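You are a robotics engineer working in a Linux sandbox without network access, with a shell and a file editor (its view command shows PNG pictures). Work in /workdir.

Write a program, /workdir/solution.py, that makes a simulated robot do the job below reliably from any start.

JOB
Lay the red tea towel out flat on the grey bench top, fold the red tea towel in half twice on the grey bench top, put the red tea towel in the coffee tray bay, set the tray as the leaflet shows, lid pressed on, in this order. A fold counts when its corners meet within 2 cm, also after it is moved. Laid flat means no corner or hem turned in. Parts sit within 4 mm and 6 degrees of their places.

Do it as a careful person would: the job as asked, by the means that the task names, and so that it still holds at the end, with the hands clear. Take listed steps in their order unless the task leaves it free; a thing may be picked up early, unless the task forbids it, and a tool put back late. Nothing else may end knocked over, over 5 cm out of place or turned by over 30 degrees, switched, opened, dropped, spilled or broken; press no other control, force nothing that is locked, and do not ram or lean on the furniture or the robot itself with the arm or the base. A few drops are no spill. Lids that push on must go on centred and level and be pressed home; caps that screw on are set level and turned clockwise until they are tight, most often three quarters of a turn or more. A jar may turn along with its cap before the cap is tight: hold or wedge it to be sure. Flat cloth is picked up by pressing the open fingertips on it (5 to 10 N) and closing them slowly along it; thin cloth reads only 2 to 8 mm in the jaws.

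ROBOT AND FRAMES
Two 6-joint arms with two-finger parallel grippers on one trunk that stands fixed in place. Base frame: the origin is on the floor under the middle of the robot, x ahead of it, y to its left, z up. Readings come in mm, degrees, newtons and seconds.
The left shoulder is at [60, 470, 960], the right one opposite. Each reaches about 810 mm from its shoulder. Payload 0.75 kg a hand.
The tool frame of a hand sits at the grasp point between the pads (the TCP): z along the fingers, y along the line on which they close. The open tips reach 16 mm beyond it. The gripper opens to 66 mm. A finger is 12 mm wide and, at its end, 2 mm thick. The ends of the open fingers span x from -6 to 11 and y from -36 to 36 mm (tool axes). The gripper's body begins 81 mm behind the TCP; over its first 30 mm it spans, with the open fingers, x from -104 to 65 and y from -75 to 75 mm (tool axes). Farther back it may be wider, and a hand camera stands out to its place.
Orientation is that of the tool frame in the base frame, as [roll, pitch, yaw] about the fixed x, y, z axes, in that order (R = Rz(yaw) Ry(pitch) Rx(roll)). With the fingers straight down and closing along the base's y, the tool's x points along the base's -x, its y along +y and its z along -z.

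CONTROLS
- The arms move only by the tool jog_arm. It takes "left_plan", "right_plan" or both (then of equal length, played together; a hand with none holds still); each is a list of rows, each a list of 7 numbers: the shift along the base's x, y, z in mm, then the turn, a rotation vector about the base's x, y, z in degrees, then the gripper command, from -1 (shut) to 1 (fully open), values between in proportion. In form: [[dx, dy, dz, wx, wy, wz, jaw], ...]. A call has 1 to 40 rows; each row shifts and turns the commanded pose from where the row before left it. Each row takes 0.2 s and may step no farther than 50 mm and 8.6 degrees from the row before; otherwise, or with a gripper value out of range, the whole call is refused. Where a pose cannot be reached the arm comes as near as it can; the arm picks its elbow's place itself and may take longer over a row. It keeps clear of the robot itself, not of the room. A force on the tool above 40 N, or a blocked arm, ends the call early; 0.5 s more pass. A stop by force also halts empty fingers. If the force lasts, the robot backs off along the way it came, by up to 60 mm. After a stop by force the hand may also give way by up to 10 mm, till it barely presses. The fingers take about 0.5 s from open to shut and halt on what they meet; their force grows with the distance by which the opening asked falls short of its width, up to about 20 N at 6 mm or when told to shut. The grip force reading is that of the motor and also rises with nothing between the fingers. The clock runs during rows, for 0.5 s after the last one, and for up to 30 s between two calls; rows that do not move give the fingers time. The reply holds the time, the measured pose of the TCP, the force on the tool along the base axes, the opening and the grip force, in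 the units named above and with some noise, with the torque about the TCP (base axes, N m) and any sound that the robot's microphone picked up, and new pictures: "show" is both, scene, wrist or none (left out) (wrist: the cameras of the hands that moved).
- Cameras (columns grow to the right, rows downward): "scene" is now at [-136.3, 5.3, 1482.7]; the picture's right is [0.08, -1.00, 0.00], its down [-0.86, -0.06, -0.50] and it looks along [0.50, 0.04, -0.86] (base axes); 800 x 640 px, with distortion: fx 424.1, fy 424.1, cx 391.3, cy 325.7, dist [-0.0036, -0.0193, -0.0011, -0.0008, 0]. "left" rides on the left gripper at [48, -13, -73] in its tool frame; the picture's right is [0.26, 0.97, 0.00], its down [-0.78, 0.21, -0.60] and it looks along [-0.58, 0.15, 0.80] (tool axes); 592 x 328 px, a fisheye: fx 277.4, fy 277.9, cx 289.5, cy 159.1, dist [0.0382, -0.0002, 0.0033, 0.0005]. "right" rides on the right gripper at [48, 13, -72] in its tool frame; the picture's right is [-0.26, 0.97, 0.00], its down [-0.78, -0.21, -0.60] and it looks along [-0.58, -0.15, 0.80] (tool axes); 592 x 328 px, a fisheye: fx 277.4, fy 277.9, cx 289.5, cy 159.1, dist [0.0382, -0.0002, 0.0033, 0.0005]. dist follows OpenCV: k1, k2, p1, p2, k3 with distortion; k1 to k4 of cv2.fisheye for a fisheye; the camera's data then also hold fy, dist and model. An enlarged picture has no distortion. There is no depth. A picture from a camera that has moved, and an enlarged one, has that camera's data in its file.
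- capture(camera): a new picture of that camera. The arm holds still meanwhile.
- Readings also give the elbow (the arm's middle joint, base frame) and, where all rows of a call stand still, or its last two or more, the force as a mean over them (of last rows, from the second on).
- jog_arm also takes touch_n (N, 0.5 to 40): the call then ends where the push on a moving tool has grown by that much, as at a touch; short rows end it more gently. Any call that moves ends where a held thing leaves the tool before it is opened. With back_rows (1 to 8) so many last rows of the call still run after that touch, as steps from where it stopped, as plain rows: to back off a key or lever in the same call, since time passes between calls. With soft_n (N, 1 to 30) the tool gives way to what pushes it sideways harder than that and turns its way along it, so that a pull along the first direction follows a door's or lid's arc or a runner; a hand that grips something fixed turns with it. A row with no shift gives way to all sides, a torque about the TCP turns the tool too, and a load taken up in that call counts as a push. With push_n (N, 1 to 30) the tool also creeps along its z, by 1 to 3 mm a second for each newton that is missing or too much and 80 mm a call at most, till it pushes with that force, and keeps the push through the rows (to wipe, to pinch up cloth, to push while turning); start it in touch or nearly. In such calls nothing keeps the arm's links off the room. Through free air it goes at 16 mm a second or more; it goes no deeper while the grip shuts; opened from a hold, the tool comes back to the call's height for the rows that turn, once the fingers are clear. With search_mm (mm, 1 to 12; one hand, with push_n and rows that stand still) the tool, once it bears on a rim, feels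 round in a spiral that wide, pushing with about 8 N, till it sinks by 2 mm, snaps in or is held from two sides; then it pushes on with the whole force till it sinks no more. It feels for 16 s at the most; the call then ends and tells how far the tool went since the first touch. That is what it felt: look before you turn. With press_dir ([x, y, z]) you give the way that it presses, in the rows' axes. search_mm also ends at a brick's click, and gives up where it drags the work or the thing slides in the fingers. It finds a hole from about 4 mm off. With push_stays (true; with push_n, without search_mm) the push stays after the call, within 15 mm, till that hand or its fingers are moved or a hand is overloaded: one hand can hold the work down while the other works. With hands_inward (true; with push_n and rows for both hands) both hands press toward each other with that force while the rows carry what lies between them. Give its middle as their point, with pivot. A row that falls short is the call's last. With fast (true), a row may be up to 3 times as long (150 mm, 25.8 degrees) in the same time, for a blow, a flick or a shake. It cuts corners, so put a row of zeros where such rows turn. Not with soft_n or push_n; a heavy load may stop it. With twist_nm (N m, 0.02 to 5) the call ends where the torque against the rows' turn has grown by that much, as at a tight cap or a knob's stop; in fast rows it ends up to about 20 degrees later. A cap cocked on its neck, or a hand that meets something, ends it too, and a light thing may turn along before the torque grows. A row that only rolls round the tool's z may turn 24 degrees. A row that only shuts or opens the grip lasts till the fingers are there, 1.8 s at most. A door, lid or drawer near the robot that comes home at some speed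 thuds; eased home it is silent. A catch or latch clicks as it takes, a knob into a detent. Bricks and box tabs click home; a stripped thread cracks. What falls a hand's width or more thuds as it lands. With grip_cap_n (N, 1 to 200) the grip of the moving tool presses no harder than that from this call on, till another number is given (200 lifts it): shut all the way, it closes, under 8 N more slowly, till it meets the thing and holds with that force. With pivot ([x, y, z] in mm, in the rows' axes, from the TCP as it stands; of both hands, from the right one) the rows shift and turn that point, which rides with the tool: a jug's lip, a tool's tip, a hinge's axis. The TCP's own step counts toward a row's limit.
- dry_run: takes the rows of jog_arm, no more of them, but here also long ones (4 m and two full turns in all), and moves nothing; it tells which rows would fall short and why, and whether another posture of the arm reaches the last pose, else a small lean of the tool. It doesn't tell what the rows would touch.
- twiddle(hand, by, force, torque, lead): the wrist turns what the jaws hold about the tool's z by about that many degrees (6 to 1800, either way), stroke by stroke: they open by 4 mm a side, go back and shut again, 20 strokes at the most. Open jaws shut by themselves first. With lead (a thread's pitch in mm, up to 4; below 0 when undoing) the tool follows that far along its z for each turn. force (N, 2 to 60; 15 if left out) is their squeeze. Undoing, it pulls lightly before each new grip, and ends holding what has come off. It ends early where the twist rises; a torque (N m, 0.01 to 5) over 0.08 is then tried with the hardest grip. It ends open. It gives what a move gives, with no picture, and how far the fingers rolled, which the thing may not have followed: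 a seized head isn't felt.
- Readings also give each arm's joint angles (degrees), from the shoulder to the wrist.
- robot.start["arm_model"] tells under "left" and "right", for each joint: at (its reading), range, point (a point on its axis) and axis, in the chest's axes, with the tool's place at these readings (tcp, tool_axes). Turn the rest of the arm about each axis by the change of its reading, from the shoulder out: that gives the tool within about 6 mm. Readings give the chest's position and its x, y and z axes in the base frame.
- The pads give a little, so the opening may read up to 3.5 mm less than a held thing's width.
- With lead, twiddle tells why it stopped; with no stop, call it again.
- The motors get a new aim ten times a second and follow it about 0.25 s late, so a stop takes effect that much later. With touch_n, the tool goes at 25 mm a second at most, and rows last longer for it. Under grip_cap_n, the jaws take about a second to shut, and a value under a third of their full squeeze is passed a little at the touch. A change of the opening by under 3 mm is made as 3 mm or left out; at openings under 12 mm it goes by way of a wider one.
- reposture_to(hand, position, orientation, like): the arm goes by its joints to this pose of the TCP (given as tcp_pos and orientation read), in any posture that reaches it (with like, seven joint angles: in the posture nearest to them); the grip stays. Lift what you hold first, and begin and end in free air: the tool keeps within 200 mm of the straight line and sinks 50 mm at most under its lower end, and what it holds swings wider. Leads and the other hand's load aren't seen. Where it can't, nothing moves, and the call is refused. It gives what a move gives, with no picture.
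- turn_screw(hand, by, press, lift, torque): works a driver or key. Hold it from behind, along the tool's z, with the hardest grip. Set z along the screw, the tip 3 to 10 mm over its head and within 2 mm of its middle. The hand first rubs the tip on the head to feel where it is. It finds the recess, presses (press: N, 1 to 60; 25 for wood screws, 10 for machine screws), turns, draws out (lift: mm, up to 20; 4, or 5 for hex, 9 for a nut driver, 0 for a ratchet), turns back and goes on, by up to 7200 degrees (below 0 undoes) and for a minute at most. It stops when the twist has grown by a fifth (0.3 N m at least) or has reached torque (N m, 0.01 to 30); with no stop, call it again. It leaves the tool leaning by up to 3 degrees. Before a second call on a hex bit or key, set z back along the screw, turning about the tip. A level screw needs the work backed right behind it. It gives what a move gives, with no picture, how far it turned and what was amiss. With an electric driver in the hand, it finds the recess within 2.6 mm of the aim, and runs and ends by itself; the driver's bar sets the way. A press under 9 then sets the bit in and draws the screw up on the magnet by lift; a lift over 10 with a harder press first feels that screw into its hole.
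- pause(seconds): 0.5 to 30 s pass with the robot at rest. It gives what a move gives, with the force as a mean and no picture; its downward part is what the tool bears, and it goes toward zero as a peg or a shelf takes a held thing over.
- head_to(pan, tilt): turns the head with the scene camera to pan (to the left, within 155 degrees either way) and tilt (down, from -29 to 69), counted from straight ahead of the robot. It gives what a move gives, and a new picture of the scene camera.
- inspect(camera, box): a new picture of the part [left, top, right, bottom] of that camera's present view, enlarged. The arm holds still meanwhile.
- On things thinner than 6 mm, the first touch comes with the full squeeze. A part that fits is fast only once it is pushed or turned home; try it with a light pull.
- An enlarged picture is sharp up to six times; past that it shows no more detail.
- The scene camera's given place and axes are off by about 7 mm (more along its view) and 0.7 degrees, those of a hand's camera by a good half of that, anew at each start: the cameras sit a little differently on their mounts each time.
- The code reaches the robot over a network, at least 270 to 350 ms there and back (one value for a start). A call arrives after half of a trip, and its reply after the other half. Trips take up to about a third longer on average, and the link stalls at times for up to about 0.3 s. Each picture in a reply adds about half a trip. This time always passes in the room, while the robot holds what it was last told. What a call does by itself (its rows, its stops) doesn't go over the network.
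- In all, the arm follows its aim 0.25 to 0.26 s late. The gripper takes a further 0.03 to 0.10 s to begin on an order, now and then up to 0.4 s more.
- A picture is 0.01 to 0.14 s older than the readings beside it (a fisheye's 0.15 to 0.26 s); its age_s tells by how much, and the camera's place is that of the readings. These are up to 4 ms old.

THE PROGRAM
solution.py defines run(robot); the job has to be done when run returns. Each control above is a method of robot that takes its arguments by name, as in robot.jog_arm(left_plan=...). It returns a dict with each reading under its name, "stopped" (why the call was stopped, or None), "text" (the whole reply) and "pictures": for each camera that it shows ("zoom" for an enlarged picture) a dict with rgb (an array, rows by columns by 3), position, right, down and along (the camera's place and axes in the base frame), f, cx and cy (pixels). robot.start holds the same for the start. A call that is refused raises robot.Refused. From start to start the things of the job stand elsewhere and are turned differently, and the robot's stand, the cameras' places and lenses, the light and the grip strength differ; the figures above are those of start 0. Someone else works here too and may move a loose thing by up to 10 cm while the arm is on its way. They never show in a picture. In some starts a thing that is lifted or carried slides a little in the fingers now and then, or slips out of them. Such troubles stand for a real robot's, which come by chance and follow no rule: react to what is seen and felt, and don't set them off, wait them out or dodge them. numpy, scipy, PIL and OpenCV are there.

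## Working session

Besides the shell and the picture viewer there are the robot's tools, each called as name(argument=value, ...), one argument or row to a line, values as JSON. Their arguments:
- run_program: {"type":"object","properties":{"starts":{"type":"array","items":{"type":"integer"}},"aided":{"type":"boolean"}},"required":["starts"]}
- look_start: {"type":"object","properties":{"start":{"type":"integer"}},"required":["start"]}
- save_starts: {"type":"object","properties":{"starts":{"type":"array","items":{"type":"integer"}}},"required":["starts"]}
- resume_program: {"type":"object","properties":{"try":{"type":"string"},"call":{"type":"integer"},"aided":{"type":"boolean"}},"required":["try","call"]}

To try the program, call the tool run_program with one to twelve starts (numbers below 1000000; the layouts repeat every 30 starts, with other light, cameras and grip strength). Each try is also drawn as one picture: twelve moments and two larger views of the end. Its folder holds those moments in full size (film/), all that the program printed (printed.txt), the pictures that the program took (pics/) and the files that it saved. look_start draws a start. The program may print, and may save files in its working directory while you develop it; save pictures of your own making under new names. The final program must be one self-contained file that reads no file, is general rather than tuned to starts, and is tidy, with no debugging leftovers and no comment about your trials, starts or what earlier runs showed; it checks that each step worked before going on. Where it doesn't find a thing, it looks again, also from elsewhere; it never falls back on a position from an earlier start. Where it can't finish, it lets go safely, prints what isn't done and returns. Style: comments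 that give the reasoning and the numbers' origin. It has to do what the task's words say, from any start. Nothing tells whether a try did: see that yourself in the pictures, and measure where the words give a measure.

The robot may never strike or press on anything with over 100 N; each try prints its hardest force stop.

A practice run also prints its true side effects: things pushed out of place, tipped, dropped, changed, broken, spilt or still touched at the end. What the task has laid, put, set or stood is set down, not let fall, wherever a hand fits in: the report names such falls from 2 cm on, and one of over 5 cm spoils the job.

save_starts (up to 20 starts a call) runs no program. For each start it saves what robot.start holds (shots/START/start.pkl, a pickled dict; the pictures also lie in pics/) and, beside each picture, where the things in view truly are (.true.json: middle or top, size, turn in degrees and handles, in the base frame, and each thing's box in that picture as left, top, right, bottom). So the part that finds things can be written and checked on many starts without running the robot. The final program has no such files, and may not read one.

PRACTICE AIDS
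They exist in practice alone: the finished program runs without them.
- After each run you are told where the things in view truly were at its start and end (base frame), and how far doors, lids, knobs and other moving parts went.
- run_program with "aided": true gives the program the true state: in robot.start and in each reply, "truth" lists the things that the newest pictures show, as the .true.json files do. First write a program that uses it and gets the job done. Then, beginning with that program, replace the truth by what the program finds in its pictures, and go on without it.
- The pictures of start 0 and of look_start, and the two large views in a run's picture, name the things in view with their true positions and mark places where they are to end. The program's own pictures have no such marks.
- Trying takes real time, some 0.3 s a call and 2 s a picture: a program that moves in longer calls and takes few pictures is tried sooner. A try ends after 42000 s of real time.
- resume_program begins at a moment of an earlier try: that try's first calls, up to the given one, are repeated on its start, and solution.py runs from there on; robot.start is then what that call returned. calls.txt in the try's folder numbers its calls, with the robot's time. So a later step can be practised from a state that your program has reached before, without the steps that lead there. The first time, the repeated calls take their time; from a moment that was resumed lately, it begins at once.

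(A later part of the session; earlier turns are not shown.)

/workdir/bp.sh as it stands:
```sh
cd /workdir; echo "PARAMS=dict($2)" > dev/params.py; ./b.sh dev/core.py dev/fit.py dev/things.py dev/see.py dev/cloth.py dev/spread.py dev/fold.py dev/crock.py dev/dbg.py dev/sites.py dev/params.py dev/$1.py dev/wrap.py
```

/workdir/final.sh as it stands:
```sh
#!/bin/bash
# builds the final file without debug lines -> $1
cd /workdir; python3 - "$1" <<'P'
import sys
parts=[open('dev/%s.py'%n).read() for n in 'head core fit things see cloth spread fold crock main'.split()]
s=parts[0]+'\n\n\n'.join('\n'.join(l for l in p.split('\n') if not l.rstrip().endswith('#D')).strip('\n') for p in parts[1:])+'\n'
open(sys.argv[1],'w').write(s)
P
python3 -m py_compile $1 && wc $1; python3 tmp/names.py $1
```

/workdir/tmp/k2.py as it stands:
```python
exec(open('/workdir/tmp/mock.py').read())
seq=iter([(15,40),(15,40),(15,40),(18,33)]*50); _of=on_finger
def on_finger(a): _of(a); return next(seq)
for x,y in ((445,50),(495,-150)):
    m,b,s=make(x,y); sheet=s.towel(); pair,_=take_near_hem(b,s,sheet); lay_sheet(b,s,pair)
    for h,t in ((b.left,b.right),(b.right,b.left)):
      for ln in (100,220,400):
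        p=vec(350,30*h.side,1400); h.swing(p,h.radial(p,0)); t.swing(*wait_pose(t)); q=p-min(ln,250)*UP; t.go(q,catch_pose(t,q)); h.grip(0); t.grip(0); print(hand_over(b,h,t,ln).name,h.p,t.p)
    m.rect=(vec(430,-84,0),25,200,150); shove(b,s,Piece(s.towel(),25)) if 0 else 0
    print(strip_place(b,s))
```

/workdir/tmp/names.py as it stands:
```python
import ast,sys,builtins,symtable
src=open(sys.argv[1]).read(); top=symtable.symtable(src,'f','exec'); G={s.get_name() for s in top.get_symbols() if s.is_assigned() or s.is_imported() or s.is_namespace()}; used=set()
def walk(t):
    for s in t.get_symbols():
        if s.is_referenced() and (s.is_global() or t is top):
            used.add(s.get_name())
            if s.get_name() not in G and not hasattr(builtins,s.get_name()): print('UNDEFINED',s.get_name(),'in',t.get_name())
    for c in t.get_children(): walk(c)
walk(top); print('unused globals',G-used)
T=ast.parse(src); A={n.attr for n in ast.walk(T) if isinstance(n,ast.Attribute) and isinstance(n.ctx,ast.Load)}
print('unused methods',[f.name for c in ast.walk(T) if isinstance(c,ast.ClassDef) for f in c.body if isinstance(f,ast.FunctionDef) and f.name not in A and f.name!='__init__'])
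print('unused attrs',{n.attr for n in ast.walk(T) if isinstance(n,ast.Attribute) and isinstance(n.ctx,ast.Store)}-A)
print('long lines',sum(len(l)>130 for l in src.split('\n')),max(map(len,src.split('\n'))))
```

```bash
cd /workdir; cat dev/head.py dev/core.py
```

```text
"""Lay a tea towel flat, fold it twice, put it in the tray's bay, and set the tray as its leaflet shows.

Everything is found by the cameras. The head maps the bench; each hand then aims by its own camera,
because the arms' readings are off by millimetres and degrees. Each step is checked before the next begins.
"""
import copy

import cv2
import numpy as np
from scipy import ndimage
from scipy.optimize import least_squares, linear_sum_assignment
from scipy.spatial.transform import Rotation

# ---------------------------------------------------------------------------
# Geometry (mm, degrees, base frame)
# ---------------------------------------------------------------------------

UP = np.array([0.0, 0.0, 1.0])


def vec(*a):
    return np.array(a, float)


def unit(v):
    v = np.asarray(v, float)
    return v / (np.linalg.norm(v) + 1e-12)


def flat(v):
    return vec(v[0], v[1], 0)


def at_height(p, z):
    return vec(p[0], p[1], z)


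def dist(a, b):
    """Distance as seen from above."""
    return float(np.hypot(a[0] - b[0], a[1] - b[1]))


def heading(v):
    return float(np.degrees(np.arctan2(v[1], v[0])))


def toward(deg):
    return vec(np.cos(np.radians(deg)), np.sin(np.radians(deg)), 0)


def wrap(deg):
    return (deg + 180) % 360 - 180


def turn(axis, deg):
    return Rotation.from_rotvec(unit(axis) * deg, degrees=True).as_matrix()


def about_y(deg):
    return turn([0, 1, 0], deg)


def about_z(deg):
    return turn(UP, deg)


def rotation_vector(R):
    return Rotation.from_matrix(R).as_rotvec(degrees=True)


def between(R0, R1, t):
    return Rotation.from_rotvec(rotation_vector(R1 @ R0.T) * t, degrees=True).as_matrix() @ R0


def down(camera_side):
    """Fingers straight down, the hand camera (tool x) toward the given heading."""
    return about_z(camera_side + 180) @ about_y(180)


def leaning(R, way, deg):
    """R with the fingertips swung toward the horizontal direction `way`."""
    return turn(np.cross(flat(way), UP), deg) @ R


# ---------------------------------------------------------------------------
# Cameras
# ---------------------------------------------------------------------------

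class View:
    """One picture with the geometry of the camera that took it."""

    def __init__(self, pic):
        self.rgb = np.ascontiguousarray(pic["rgb"])
        self.position = np.array(pic["position"], float)
        self.axes = np.column_stack([pic["right"], pic["down"], pic["along"]]).astype(float)
        self.f = vec(pic["f"], pic.get("fy", pic["f"]))
        self.centre = vec(pic["cx"], pic["cy"])
        self.k = np.array(pic.get("dist", np.zeros(5)), float)
        self.fisheye = pic.get("model") == "fisheye"

    def corrected(self, error):
        """The same picture from a camera shifted (mm) and turned (degrees) about its own axes."""
        view = copy.copy(self)
        view.position = self.position + self.axes @ error[:3]
        view.axes = self.axes @ Rotation.from_rotvec(error[3:], degrees=True).as_matrix()
        return view

    def _bend(self, xy):
        x, y = xy[..., 0], xy[..., 1]
        k1, k2, p1, p2, k3 = self.k
        r2 = x * x + y * y
        s = 1 + r2 * (k1 + r2 * (k2 + r2 * k3))
        return np.stack([x * s + 2 * p1 * x * y + p2 * (r2 + 2 * x * x),
                         y * s + p1 * (r2 + 2 * y * y) + 2 * p2 * x * y], -1)

    def _spread(self, t):
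        return 1 + sum(k * t ** (2 * i + 2) for i, k in enumerate(self.k))

    def pixel(self, points):
        d = (np.asarray(points, float) - self.position) @ self.axes
        if self.fisheye:
            r = np.hypot(d[..., 0], d[..., 1]) + 1e-9
            t = np.arctan2(r, d[..., 2])
            xy = d[..., :2] * (t * self._spread(t) / r)[..., None]
        else:
            xy = self._bend(d[..., :2] / np.maximum(d[..., 2:], 1e-3))
        return self.centre + self.f * xy

    def ray(self, uv):
        seen = (np.asarray(uv, float) - self.centre) / self.f
        if self.fisheye:
            r = np.linalg.norm(seen, axis=-1, keepdims=True) + 1e-9
            t = r
            for _ in range(6):
                t = r / self._spread(t)
            d = np.concatenate([seen / r * np.sin(t), np.cos(t)], -1)
        else:
            xy = seen
            for _ in range(6):
                xy = xy + seen - self._bend(xy)
            d = np.concatenate([xy, np.ones_like(xy[..., :1])], -1)
            d /= np.linalg.norm(d, axis=-1, keepdims=True)
        return d @ self.axes.T

    def on_level(self, uv, z):
        d = self.ray(uv)
        return self.position + d * ((z - self.position[2]) / np.minimum(d[..., 2], -1e-3))[..., None]

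    def box(self, point, size):
        """The part of the picture around a point, `size` pixels wide."""
        whole = np.array(self.rgb.shape[1::-1])
        half = np.minimum(vec(size, 0.8 * size), whole) / 2
        middle = np.clip(self.pixel(point), half, whole - half)
        return [int(a) for a in (*(middle - half), *(middle + half))]


# ---------------------------------------------------------------------------
# Arms
# ---------------------------------------------------------------------------

# Link lengths and the upper arm's crank, as robot.start["arm_model"] gives them.
UPPER_ARM, FOREARM, HAND, CRANK = 305.9, 300.0, 200.0, 11.31
TIP = 16.0          # the fingertips reach this far beyond the TCP
TIPS = vec(4, 0, TIP)
# Outline of a finger's end as its camera sees it (tool axes, y from the jaw's face), measured in a hand picture.
FINGER = np.array([[13.2, 8.5, -4], [9, 1, TIP], [9, 0.3, TIP], [-1, 0.3, TIP], [-5.4, 0.3, -9]])
FULL_WIDTH = 66.0
# Half the play that friction leaves between aim and reading in waist, shoulder and elbow.
PLAY = vec(0.25, 0.58, 0.48)
# The joints' stiffness in N mm per degree, which matches how the force grows when the hand presses.
STIFFNESS = vec(750, 4600, 4000, 175, 650, 175)


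class Arm:
    """One arm. Every move is planned from the measured pose, with the joints' play taken up."""

    def __init__(self, bot, name):
        self.bot, self.name = bot, name
        self.side = 1 if name == "left" else -1
        self.shoulder = vec(60, 470 * self.side, 960)
        self.slack = np.zeros(3)    # the side of its play on which each joint rests, -1 to 1
        self.strain = np.zeros(6)   # how far each joint's command lies beyond it while the hand bears on something
        self.jaw = 1.0 if self.width > 30 else -1.0
        self.camera_error = np.zeros(6)

    p = property(lambda self: np.array(self.bot.now[self.name + "_tcp_pos"], float))
    R = property(lambda self: Rotation.from_euler("xyz", self.bot.now[self.name + "_orientation"], degrees=True).as_matrix())
    tips = property(lambda self: self.p + self.R @ TIPS)
    width = property(lambda self: self.bot.now[self.name + "_gripper_width"])
    force = property(lambda self: np.array(self.bot.now[self.name + "_ft_force"], float))

    def bearing(self, p):
        return heading(flat(p) - self.shoulder)

    def radial(self, p, pitch, roll=0):
        """The tool in the arm's own plane: pitch 0 is level, 90 down; roll 0 has the camera below."""
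        return about_z(self.bearing(p)) @ about_y(90 + pitch) @ about_z(roll)

    def joints(self, p, R):
        """Waist, shoulder, elbow, forearm roll, wrist pitch and wrist roll for a pose."""
        w = p - HAND * R[:, 2] - self.shoulder
        d = min(np.linalg.norm(w), UPPER_ARM + FOREARM - 0.01)
        lift = np.degrees(np.arccos((UPPER_ARM ** 2 + d * d - FOREARM ** 2) / (2 * UPPER_ARM * d)))
        bend = np.degrees(np.arccos((d * d - UPPER_ARM ** 2 - FOREARM ** 2) / (2 * UPPER_ARM * FOREARM)))
        waist = heading(w)
        shoulder = np.degrees(np.arctan2(np.hypot(w[0], w[1]), w[2])) - lift - CRANK
        M = (about_z(waist) @ about_y(shoulder + bend + CRANK)).T @ R
        pitch, roll = np.degrees(np.arccos(np.clip(M[2, 2], -1, 1))), heading(M[:, 2])
        N = (about_z(roll) @ about_y(pitch)).T @ M
        return vec(waist, shoulder, bend + CRANK, roll, pitch, heading(N[:, 0]))

    def pose(self, q):
        waist = about_z(q[0])
        fore = waist @ about_y(q[1] + q[2])
        R = fore @ about_z(q[3]) @ about_y(q[4]) @ about_z(q[5])
        upper = waist @ about_y(q[1] + CRANK)
        return self.shoulder + UPPER_ARM * upper[:, 2] + FOREARM * fore[:, 2] + HAND * R[:, 2], R

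    def reaches(self, p, R):
        """True with a few degrees in hand at the shoulder (70), elbow and wrist (126, 175) limits."""
        q = self.joints(p, R)
        return q[1] < 66 and q[2] > 28 and abs(q[3]) < 168 and 8 < q[4] < 121 and abs(q[5]) < 168

    def _aim(self, p, R):
        """The command that brings the arm to rest at a pose, given its sag and its play."""
        q = self.joints(p, R) + self.strain
        q[:3] += vec(0, -0.0022 * dist(p, self.shoulder), -0.5) + PLAY * self.slack
        return self.pose(q)

    def aims(self, way):
        """Commands for the present pose and for each (p, R) of a way."""
        p0, R0 = self.p, self.R
        out = [self._aim(p0, R0)]
        self.strain = np.zeros(6)
        for p, R in way:
            p, R = np.asarray(p, float), R0 if R is None else R
            t = 1 - min(1.0, 15 / (np.linalg.norm(p - p0) + 1e-6))
            change = (self.joints(p, R) - self.joints(p0 + (p - p0) * t, between(R0, R, t)))[:3]
            self.slack = np.where(np.abs(change) > 0.09, np.sign(change), self.slack)
            out.append(self._aim(p, R))
            p0, R0 = p, R
        return out

    def arc(self, p, R, n=8, start=None):
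        """Waypoints along which all joints turn evenly, so that the wrist never flips."""
        q0, q1 = self.joints(*(start or (self.p, self.R))), self.joints(p, R)
        return [self.pose(q0 + (q1 - q0) * t) for t in np.linspace(0, 1, n + 1)[1:]]

    def move(self, *way, **how):
        return self.bot.move({self: way}, **how)

    def go(self, p, R=None, **how):
        return self.move((p, R), **how)

    def load(self, force):
        """Press with the fingertips by so much more. Each joint takes up just its share, so they do not skid."""
        q = self.joints(self.p, self.R)
        levers = np.array([(p + R @ TIPS - self.tips) / np.radians(0.1) for p, R in map(self.pose, q + 0.1 * np.eye(6))])
        p0, R0 = self.pose(q + self.strain)
        self.strain = self.strain + levers @ force / STIFFNESS
        p1, R1 = self.pose(q + self.strain)
        if self.rows([[*(p1 - p0) / 3, *rotation_vector(R1 @ R0.T) / 3, self.jaw]] * 3 + still(self, 3))["stopped"]:
            self.strain = np.zeros(6)
        return self.strain.any()

    def settle(self, p, R, within=1.5, tries=4, **how):
        """Go to a pose and correct until the reading agrees with it."""
        for _ in range(tries):
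            self.go(p, R, **how)
            if np.linalg.norm(self.p - p) < within:
                break

    def rows(self, rows, **options):
        return self.bot.rows({self: rows}, **options)

    def grip(self, width, **options):
        return self.rows([[0, 0, 0, 0, 0, 0, jaw_for(width)]], **options)

    def swing(self, p, R, **how):
        return self.move(*self.arc(p, R), **how)

    def look(self):
        return View(self.bot.call("capture", camera=self.name)["pictures"][self.name]).corrected(self.camera_error)

    def zoom(self, point, size):
        reply = self.bot.call("inspect", camera=self.name, box=self.look().box(point, size))
        return View(reply["pictures"]["zoom"]).corrected(self.camera_error)

    def calibrate(self):
        """Find the open fingertips in the hand's picture and put its camera right by them.

        The fingers are dark, so this needs something lighter behind them; it tells whether that was so."""
        view = View(self.bot.call("capture", camera=self.name)["pictures"][self.name])
        light = np.log(cv2.GaussianBlur(view.rgb.max(2).astype(np.float32), (0, 0), 0.7) + 10)
        points, seen, search = [], [], 26
        for side in (-1, 1):
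            outline = self.p + ((FINGER + [0, self.width / 2, 0]) * [1, side, 1]) @ self.R.T
            uv = view.pixel(outline)
            left, top = origin = np.floor(uv.min(0)).astype(int) - 5
            columns, rows = np.ceil(uv.max(0)).astype(int) + 6 - origin
            edge = np.zeros((rows, columns), np.float32)
            for a, b in zip(uv[:-1], uv[1:]):
                outward = 1.5 * side * unit([a[1] - b[1], b[0] - a[0]])
                for point in np.linspace(a, b, 2 * int(np.linalg.norm(b - a)) + 2):
                    for sign in (1, -1):
                        edge[tuple(np.round(point + sign * outward - origin).astype(int)[::-1])] += sign
            window = light[top - search:top + rows + search, left - search:left + columns + search]
            _, contrast, _, at = cv2.minMaxLoc(cv2.matchTemplate(window, edge / edge.clip(0).sum(), cv2.TM_CCORR))
            if contrast < 0.4:
                return False
            points.append(outline[2])
            seen.append(uv[2] + at - search)
        likely = vec(2.5, 2.5, 4, 0.35, 0.35, 0.35)     # the size of the mount's errors, as specified
        self.camera_error = least_squares(
            lambda e: np.concatenate([(view.corrected(e).pixel(points) - seen).ravel(), e / likely]), np.zeros(6)).x
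        return True


def still(arm, n):
    return [[0, 0, 0, 0, 0, 0, arm.jaw]] * n


def jaw_for(width):
    return float(np.clip(2 * width / FULL_WIDTH - 1, -1, 1))


class Undone(Exception):
    """A step did not come out as it should."""


class Bot:
    """The robot with its latest readings."""

    def __init__(self, robot):
        self.robot = robot
        self.now = dict(robot.start)
        self.scene = self.facing = None
        self.scene_error = np.zeros(6)
        self.left, self.right = Arm(self, "left"), Arm(self, "right")

    clock = property(lambda self: self.now["clock"])

    def call(self, control, **arguments):
        reply = getattr(self.robot, control)(**arguments)
        self.now.update(reply)
        if "scene" in reply.get("pictures", {}):
            self.scene = View(reply["pictures"]["scene"]).corrected(self.scene_error)
        return reply

    def rows(self, plans, **options):
        for arm, rows in plans.items():
            arm.jaw = rows[-1][6]
        return self.call("jog_arm", **{arm.name + "_plan": np.array(rows, float).tolist() for arm, rows in plans.items()},
                         **options)

    def move(self, ways, step=35, twist=7.5, width=None, **options):
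        """Move one arm or both in step through their waypoints; `step` is mm per 0.2 s row."""
        aims = {arm: arm.aims(way) for arm, way in ways.items()}
        plans = {arm: [] for arm in ways}
        for i in range(len(next(iter(ways.values())))):
            legs = {arm: np.concatenate([a[i + 1][0] - a[i][0], rotation_vector(a[i + 1][1] @ a[i][1].T)])
                    for arm, a in aims.items()}
            n = int(np.ceil(max(max(np.linalg.norm(leg[:3]) / step, np.linalg.norm(leg[3:]) / twist, 1)
                                for leg in legs.values())))
            for arm, leg in legs.items():
                if width is not None:
                    arm.jaw = jaw_for(width)
                plans[arm] += [(leg / n).tolist() + [arm.jaw]] * n
        for first in range(0, len(next(iter(plans.values()))), 40):
            reply = self.rows({arm: rows[first:first + 40] for arm, rows in plans.items()}, **options)
            if reply["stopped"]:
                break
        return reply

    def face(self, pan, tilt):
        if (pan, tilt) != self.facing:
            self.call("head_to", pan=pan, tilt=tilt)
            self.facing = pan, tilt

    def zoom(self, point, size):
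        """An enlarged picture, `size` scene pixels wide, around a point."""
        reply = self.call("inspect", camera="scene", box=self.scene.box(point, size))
        return View(reply["pictures"]["zoom"]).corrected(self.scene_error)


def look_for(bot, name, pan, tilt, find):
    """What `find` returns with the head turned so. Where it finds nothing, the head looks again from either side."""
    for aside, lower in ((0, 0), (20, 4), (-20, -4)):
        bot.face(pan + aside, tilt + lower)
        try:
            found = find()
        except Undone:
            continue
        if found is not None:
            bot.face(pan, tilt)
            return found
    raise Undone(name + " is not in sight")
```

```bash
cd /workdir; ./final.sh tmp/f.py; ./bp.sh main "T=1400"; head -20 tmp/k.py; (timeout 250 python3 tmp/k.py 2>&1 | tail -15); (timeout 250 python3 tmp/k2.py 2>&1 | tail -12)
```

```text
  2214  14833 108476 tmp/f.py
unused globals {'ring', 'run'}
unused methods []
unused attrs set()
long lines 0 130
built
exec(open('/workdir/tmp/mock.py').read())
seq=iter([(15,40),(18,33),(20,26)]*50); _of=on_finger
def on_finger(a): _of(a); return next(seq)
def holds_two(a): return True
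def find_tray(b,near): return near
for x,y in ((445,50),(495,-150)):
    m,b,s=make(x,y); sheet=s.towel(); print(flaws(sheet)); m.rect=(vec(365+147,s.middle,0),0,295,392)
    _fc=far_corners
    def far_corners(bot,hems,g,h,w):
        m.rect=(flat(g)-100*toward(h),h,200,w); return _fc(bot,hems,g,h,w)
    first_fold(b,s,sheet); print('t',m.t); m.rect=(vec(420,s.middle,0),90,396,149); st=Piece(s.towel(),90); print(st.gap(b,(1,-1),392))

    n,h=strip_place(b,s); m.rect=(n+196*toward(h),h,396,149); pk=second_fold(b,s,slew(b,s,st)); far_corners=_fc; print(pk.gap(b,[1],196))
    g=vec(min(x+70,505),s.tray[1]-305,0); m.rect=(g+65*toward(-58)-43*toward(32),-58,200,155); tow_in(b,s,shove(b,s,pk))
    m.rect=(placed(BAY,s.tray),0,197,150); print(in_bay(b,s).gap(b,[1],196,752)); print(gap_from_close(b,in_bay(b,s))); one_hand(b); release(b)
   sight 0.03 [-0.2 -0.8 -1.5] [ 1.  -0.2 -0.3]
   sight 0.03 [-0.3 -0.6 -1.2] [ 1.  -0.4 -0.3]
   sight 0.03 [-1.  -0.3 -1.4] [ 1.1 -0.6 -0.5]
     l shift [ 1.4 -0.3] level -0.2 z 740
438 HELD 3
   tray seen [495. 390.   0.]
   piece [486.9 467.9] 0  195 x 148 fill 0.997
   ends [89.6 68. ] [ 89.6 -80.2]
451    CHECK 1 true 0 (0 0 z0) 0,0 0,0
0.6313033320862228
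   tray seen [495. 390.   0.]
   piece [487.  467.9] 0  195 x 148 fill 0.997
   ends [89.6 68. ] [ 89.6 -80.2]
460    CHECK 0 true 0 (0 0 z0) 0,0 0,0
0.27329885892647166
   LIMIT 193 left ('body', array([ 199., -170.,  782.])) [ 367. -113.  784.]
202    trace l [15. 25.] floor 740 entry 300 off -4 end 51 30:  E15 M15 40,15 33,18 w 1.6
   BITE l -764 -272 -152 -1059 0
   BITE r -763 -275 -186 -1058 0
   span 23.038246700116588
right [ 310.4  189.  1262.7] [ 381.1  -65.3 1319.8]
right [ 306.5  179.3 1280.6] [ 381.6  -57.8 1310.9]
right [ 301.2  175.6 1295.5] [ 378.3  -55.9 1319.9]
left [ 309.7 -186.  1262.7] [ 381.    65.5 1327.4]
left [ 306.5 -179.3 1280.6] [ 381.6   57.8 1310.9]
left [ 301.2 -175.6 1295.5] [ 378.3   55.9 1319.9]
(array([370., -30.,   0.]), np.float64(25.0))
```

```bash
cd /workdir; ./final.sh solution.py; cp solution.py tmp/final_172.py; (timeout 250 python3 tmp/k.py 2>&1 | tail -15); grep -n "truth\|#D\|open(\|PARAMS\|print" solution.py
```

```text
  2214  14833 108476 solution.py
unused globals {'ring', 'run'}
unused methods []
unused attrs set()
long lines 0 130
    ~~~~~~~~^^^^^^^^^^^^^^^^^^^^^^^^^^^^^^^^^^^^^^^^^^^^^^^^^^^^^^^^^^^^^^^^^^
  File "/workdir/solution.py", line 250, in move
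    return self.bot.move({self: way}, **how)
           ~~~~~~~~~~~~~^^^^^^^^^^^^^^^^^^^^
  File "/workdir/solution.py", line 370, in move
    reply = self.rows({arm: rows[first:first + 40] for arm, rows in plans.items()}, **options)
  File "/workdir/solution.py", line 353, in rows
    return self.call("jog_arm", **{arm.name + "_plan": np.array(rows, float).tolist() for arm, rows in plans.items()},
           ~~~~~~~~~^^^^^^^^^^^^^^^^^^^^^^^^^^^^^^^^^^^^^^^^^^^^^^^^^^^^^^^^^^^^^^^^^^^^^^^^^^^^^^^^^^^^^^^^^^^^^^^^^^
                     **options)
                     ^^^^^^^^^^
  File "/workdir/solution.py", line 344, in call
    reply = getattr(self.robot, control)(**arguments)
  File "<string>", line 32, in jog_arm
NameError: name '_n' is not defined
627:    printed = {"sugar pot": (0.57, 0.43, 0.29), "milk flask": (0.59, 0.48, 0.24),
629:    cost = np.array([[min(np.linalg.norm(c - np.log(printed[kind])), 0.8) for c in seen] for kind in FOR_RINGS])
984:    # Some corners are hidden, so the truth lies between the greatest distance seen and the greatest that the hems allow.
2190:            print("After %.0f s, %s. Starting the towel again." % (bot.clock, mishap))
2213:        print("Stopped: %s. Not done: %s." % (mishap, "; ".join(name for name, _ in steps)))
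```

```bash
cd /workdir; (echo "_n=[0]"; echo "def L(*a): pass"; cat tmp/k.py) > tmp/kf.py; (timeout 250 python3 tmp/kf.py 2>&1 | tail -8); (echo "_n=[0]"; echo "def L(*a): pass"; cat tmp/k2.py) > tmp/kf2.py; (timeout 250 python3 tmp/kf2.py 2>&1 | tail -5)
```

```text
   LIMIT 1 right ('body', array([ 199., -223.,  809.])) [ 331. -159.  805.]
   LIMIT 1 left ('body', array([193.,  38., 798.])) [325. 144. 796.]
   LIMIT 1 left ('body', array([201.,  -5., 805.])) [356. -75. 810.]
t 174.59999999999982
0.5502130252043029
0.8554930079629064
0.6429786737853991
0.26967314978667795
right [ 301.16898326  175.58587256 1295.51080124] [ 378.3366747   -55.92694134 1319.89976235]
left [ 309.65785212 -185.97790472 1262.66409046] [ 380.96870323   65.47332239 1327.39061136]
left [ 306.51061594 -179.27602168 1280.62377226] [ 381.60609402   57.81738201 1310.92427299]
left [ 301.16898428 -175.58587244 1295.51080363] [ 378.3366747    55.92694134 1319.89976235]
(array([370., -30.,   0.]), np.float64(25.0))
```

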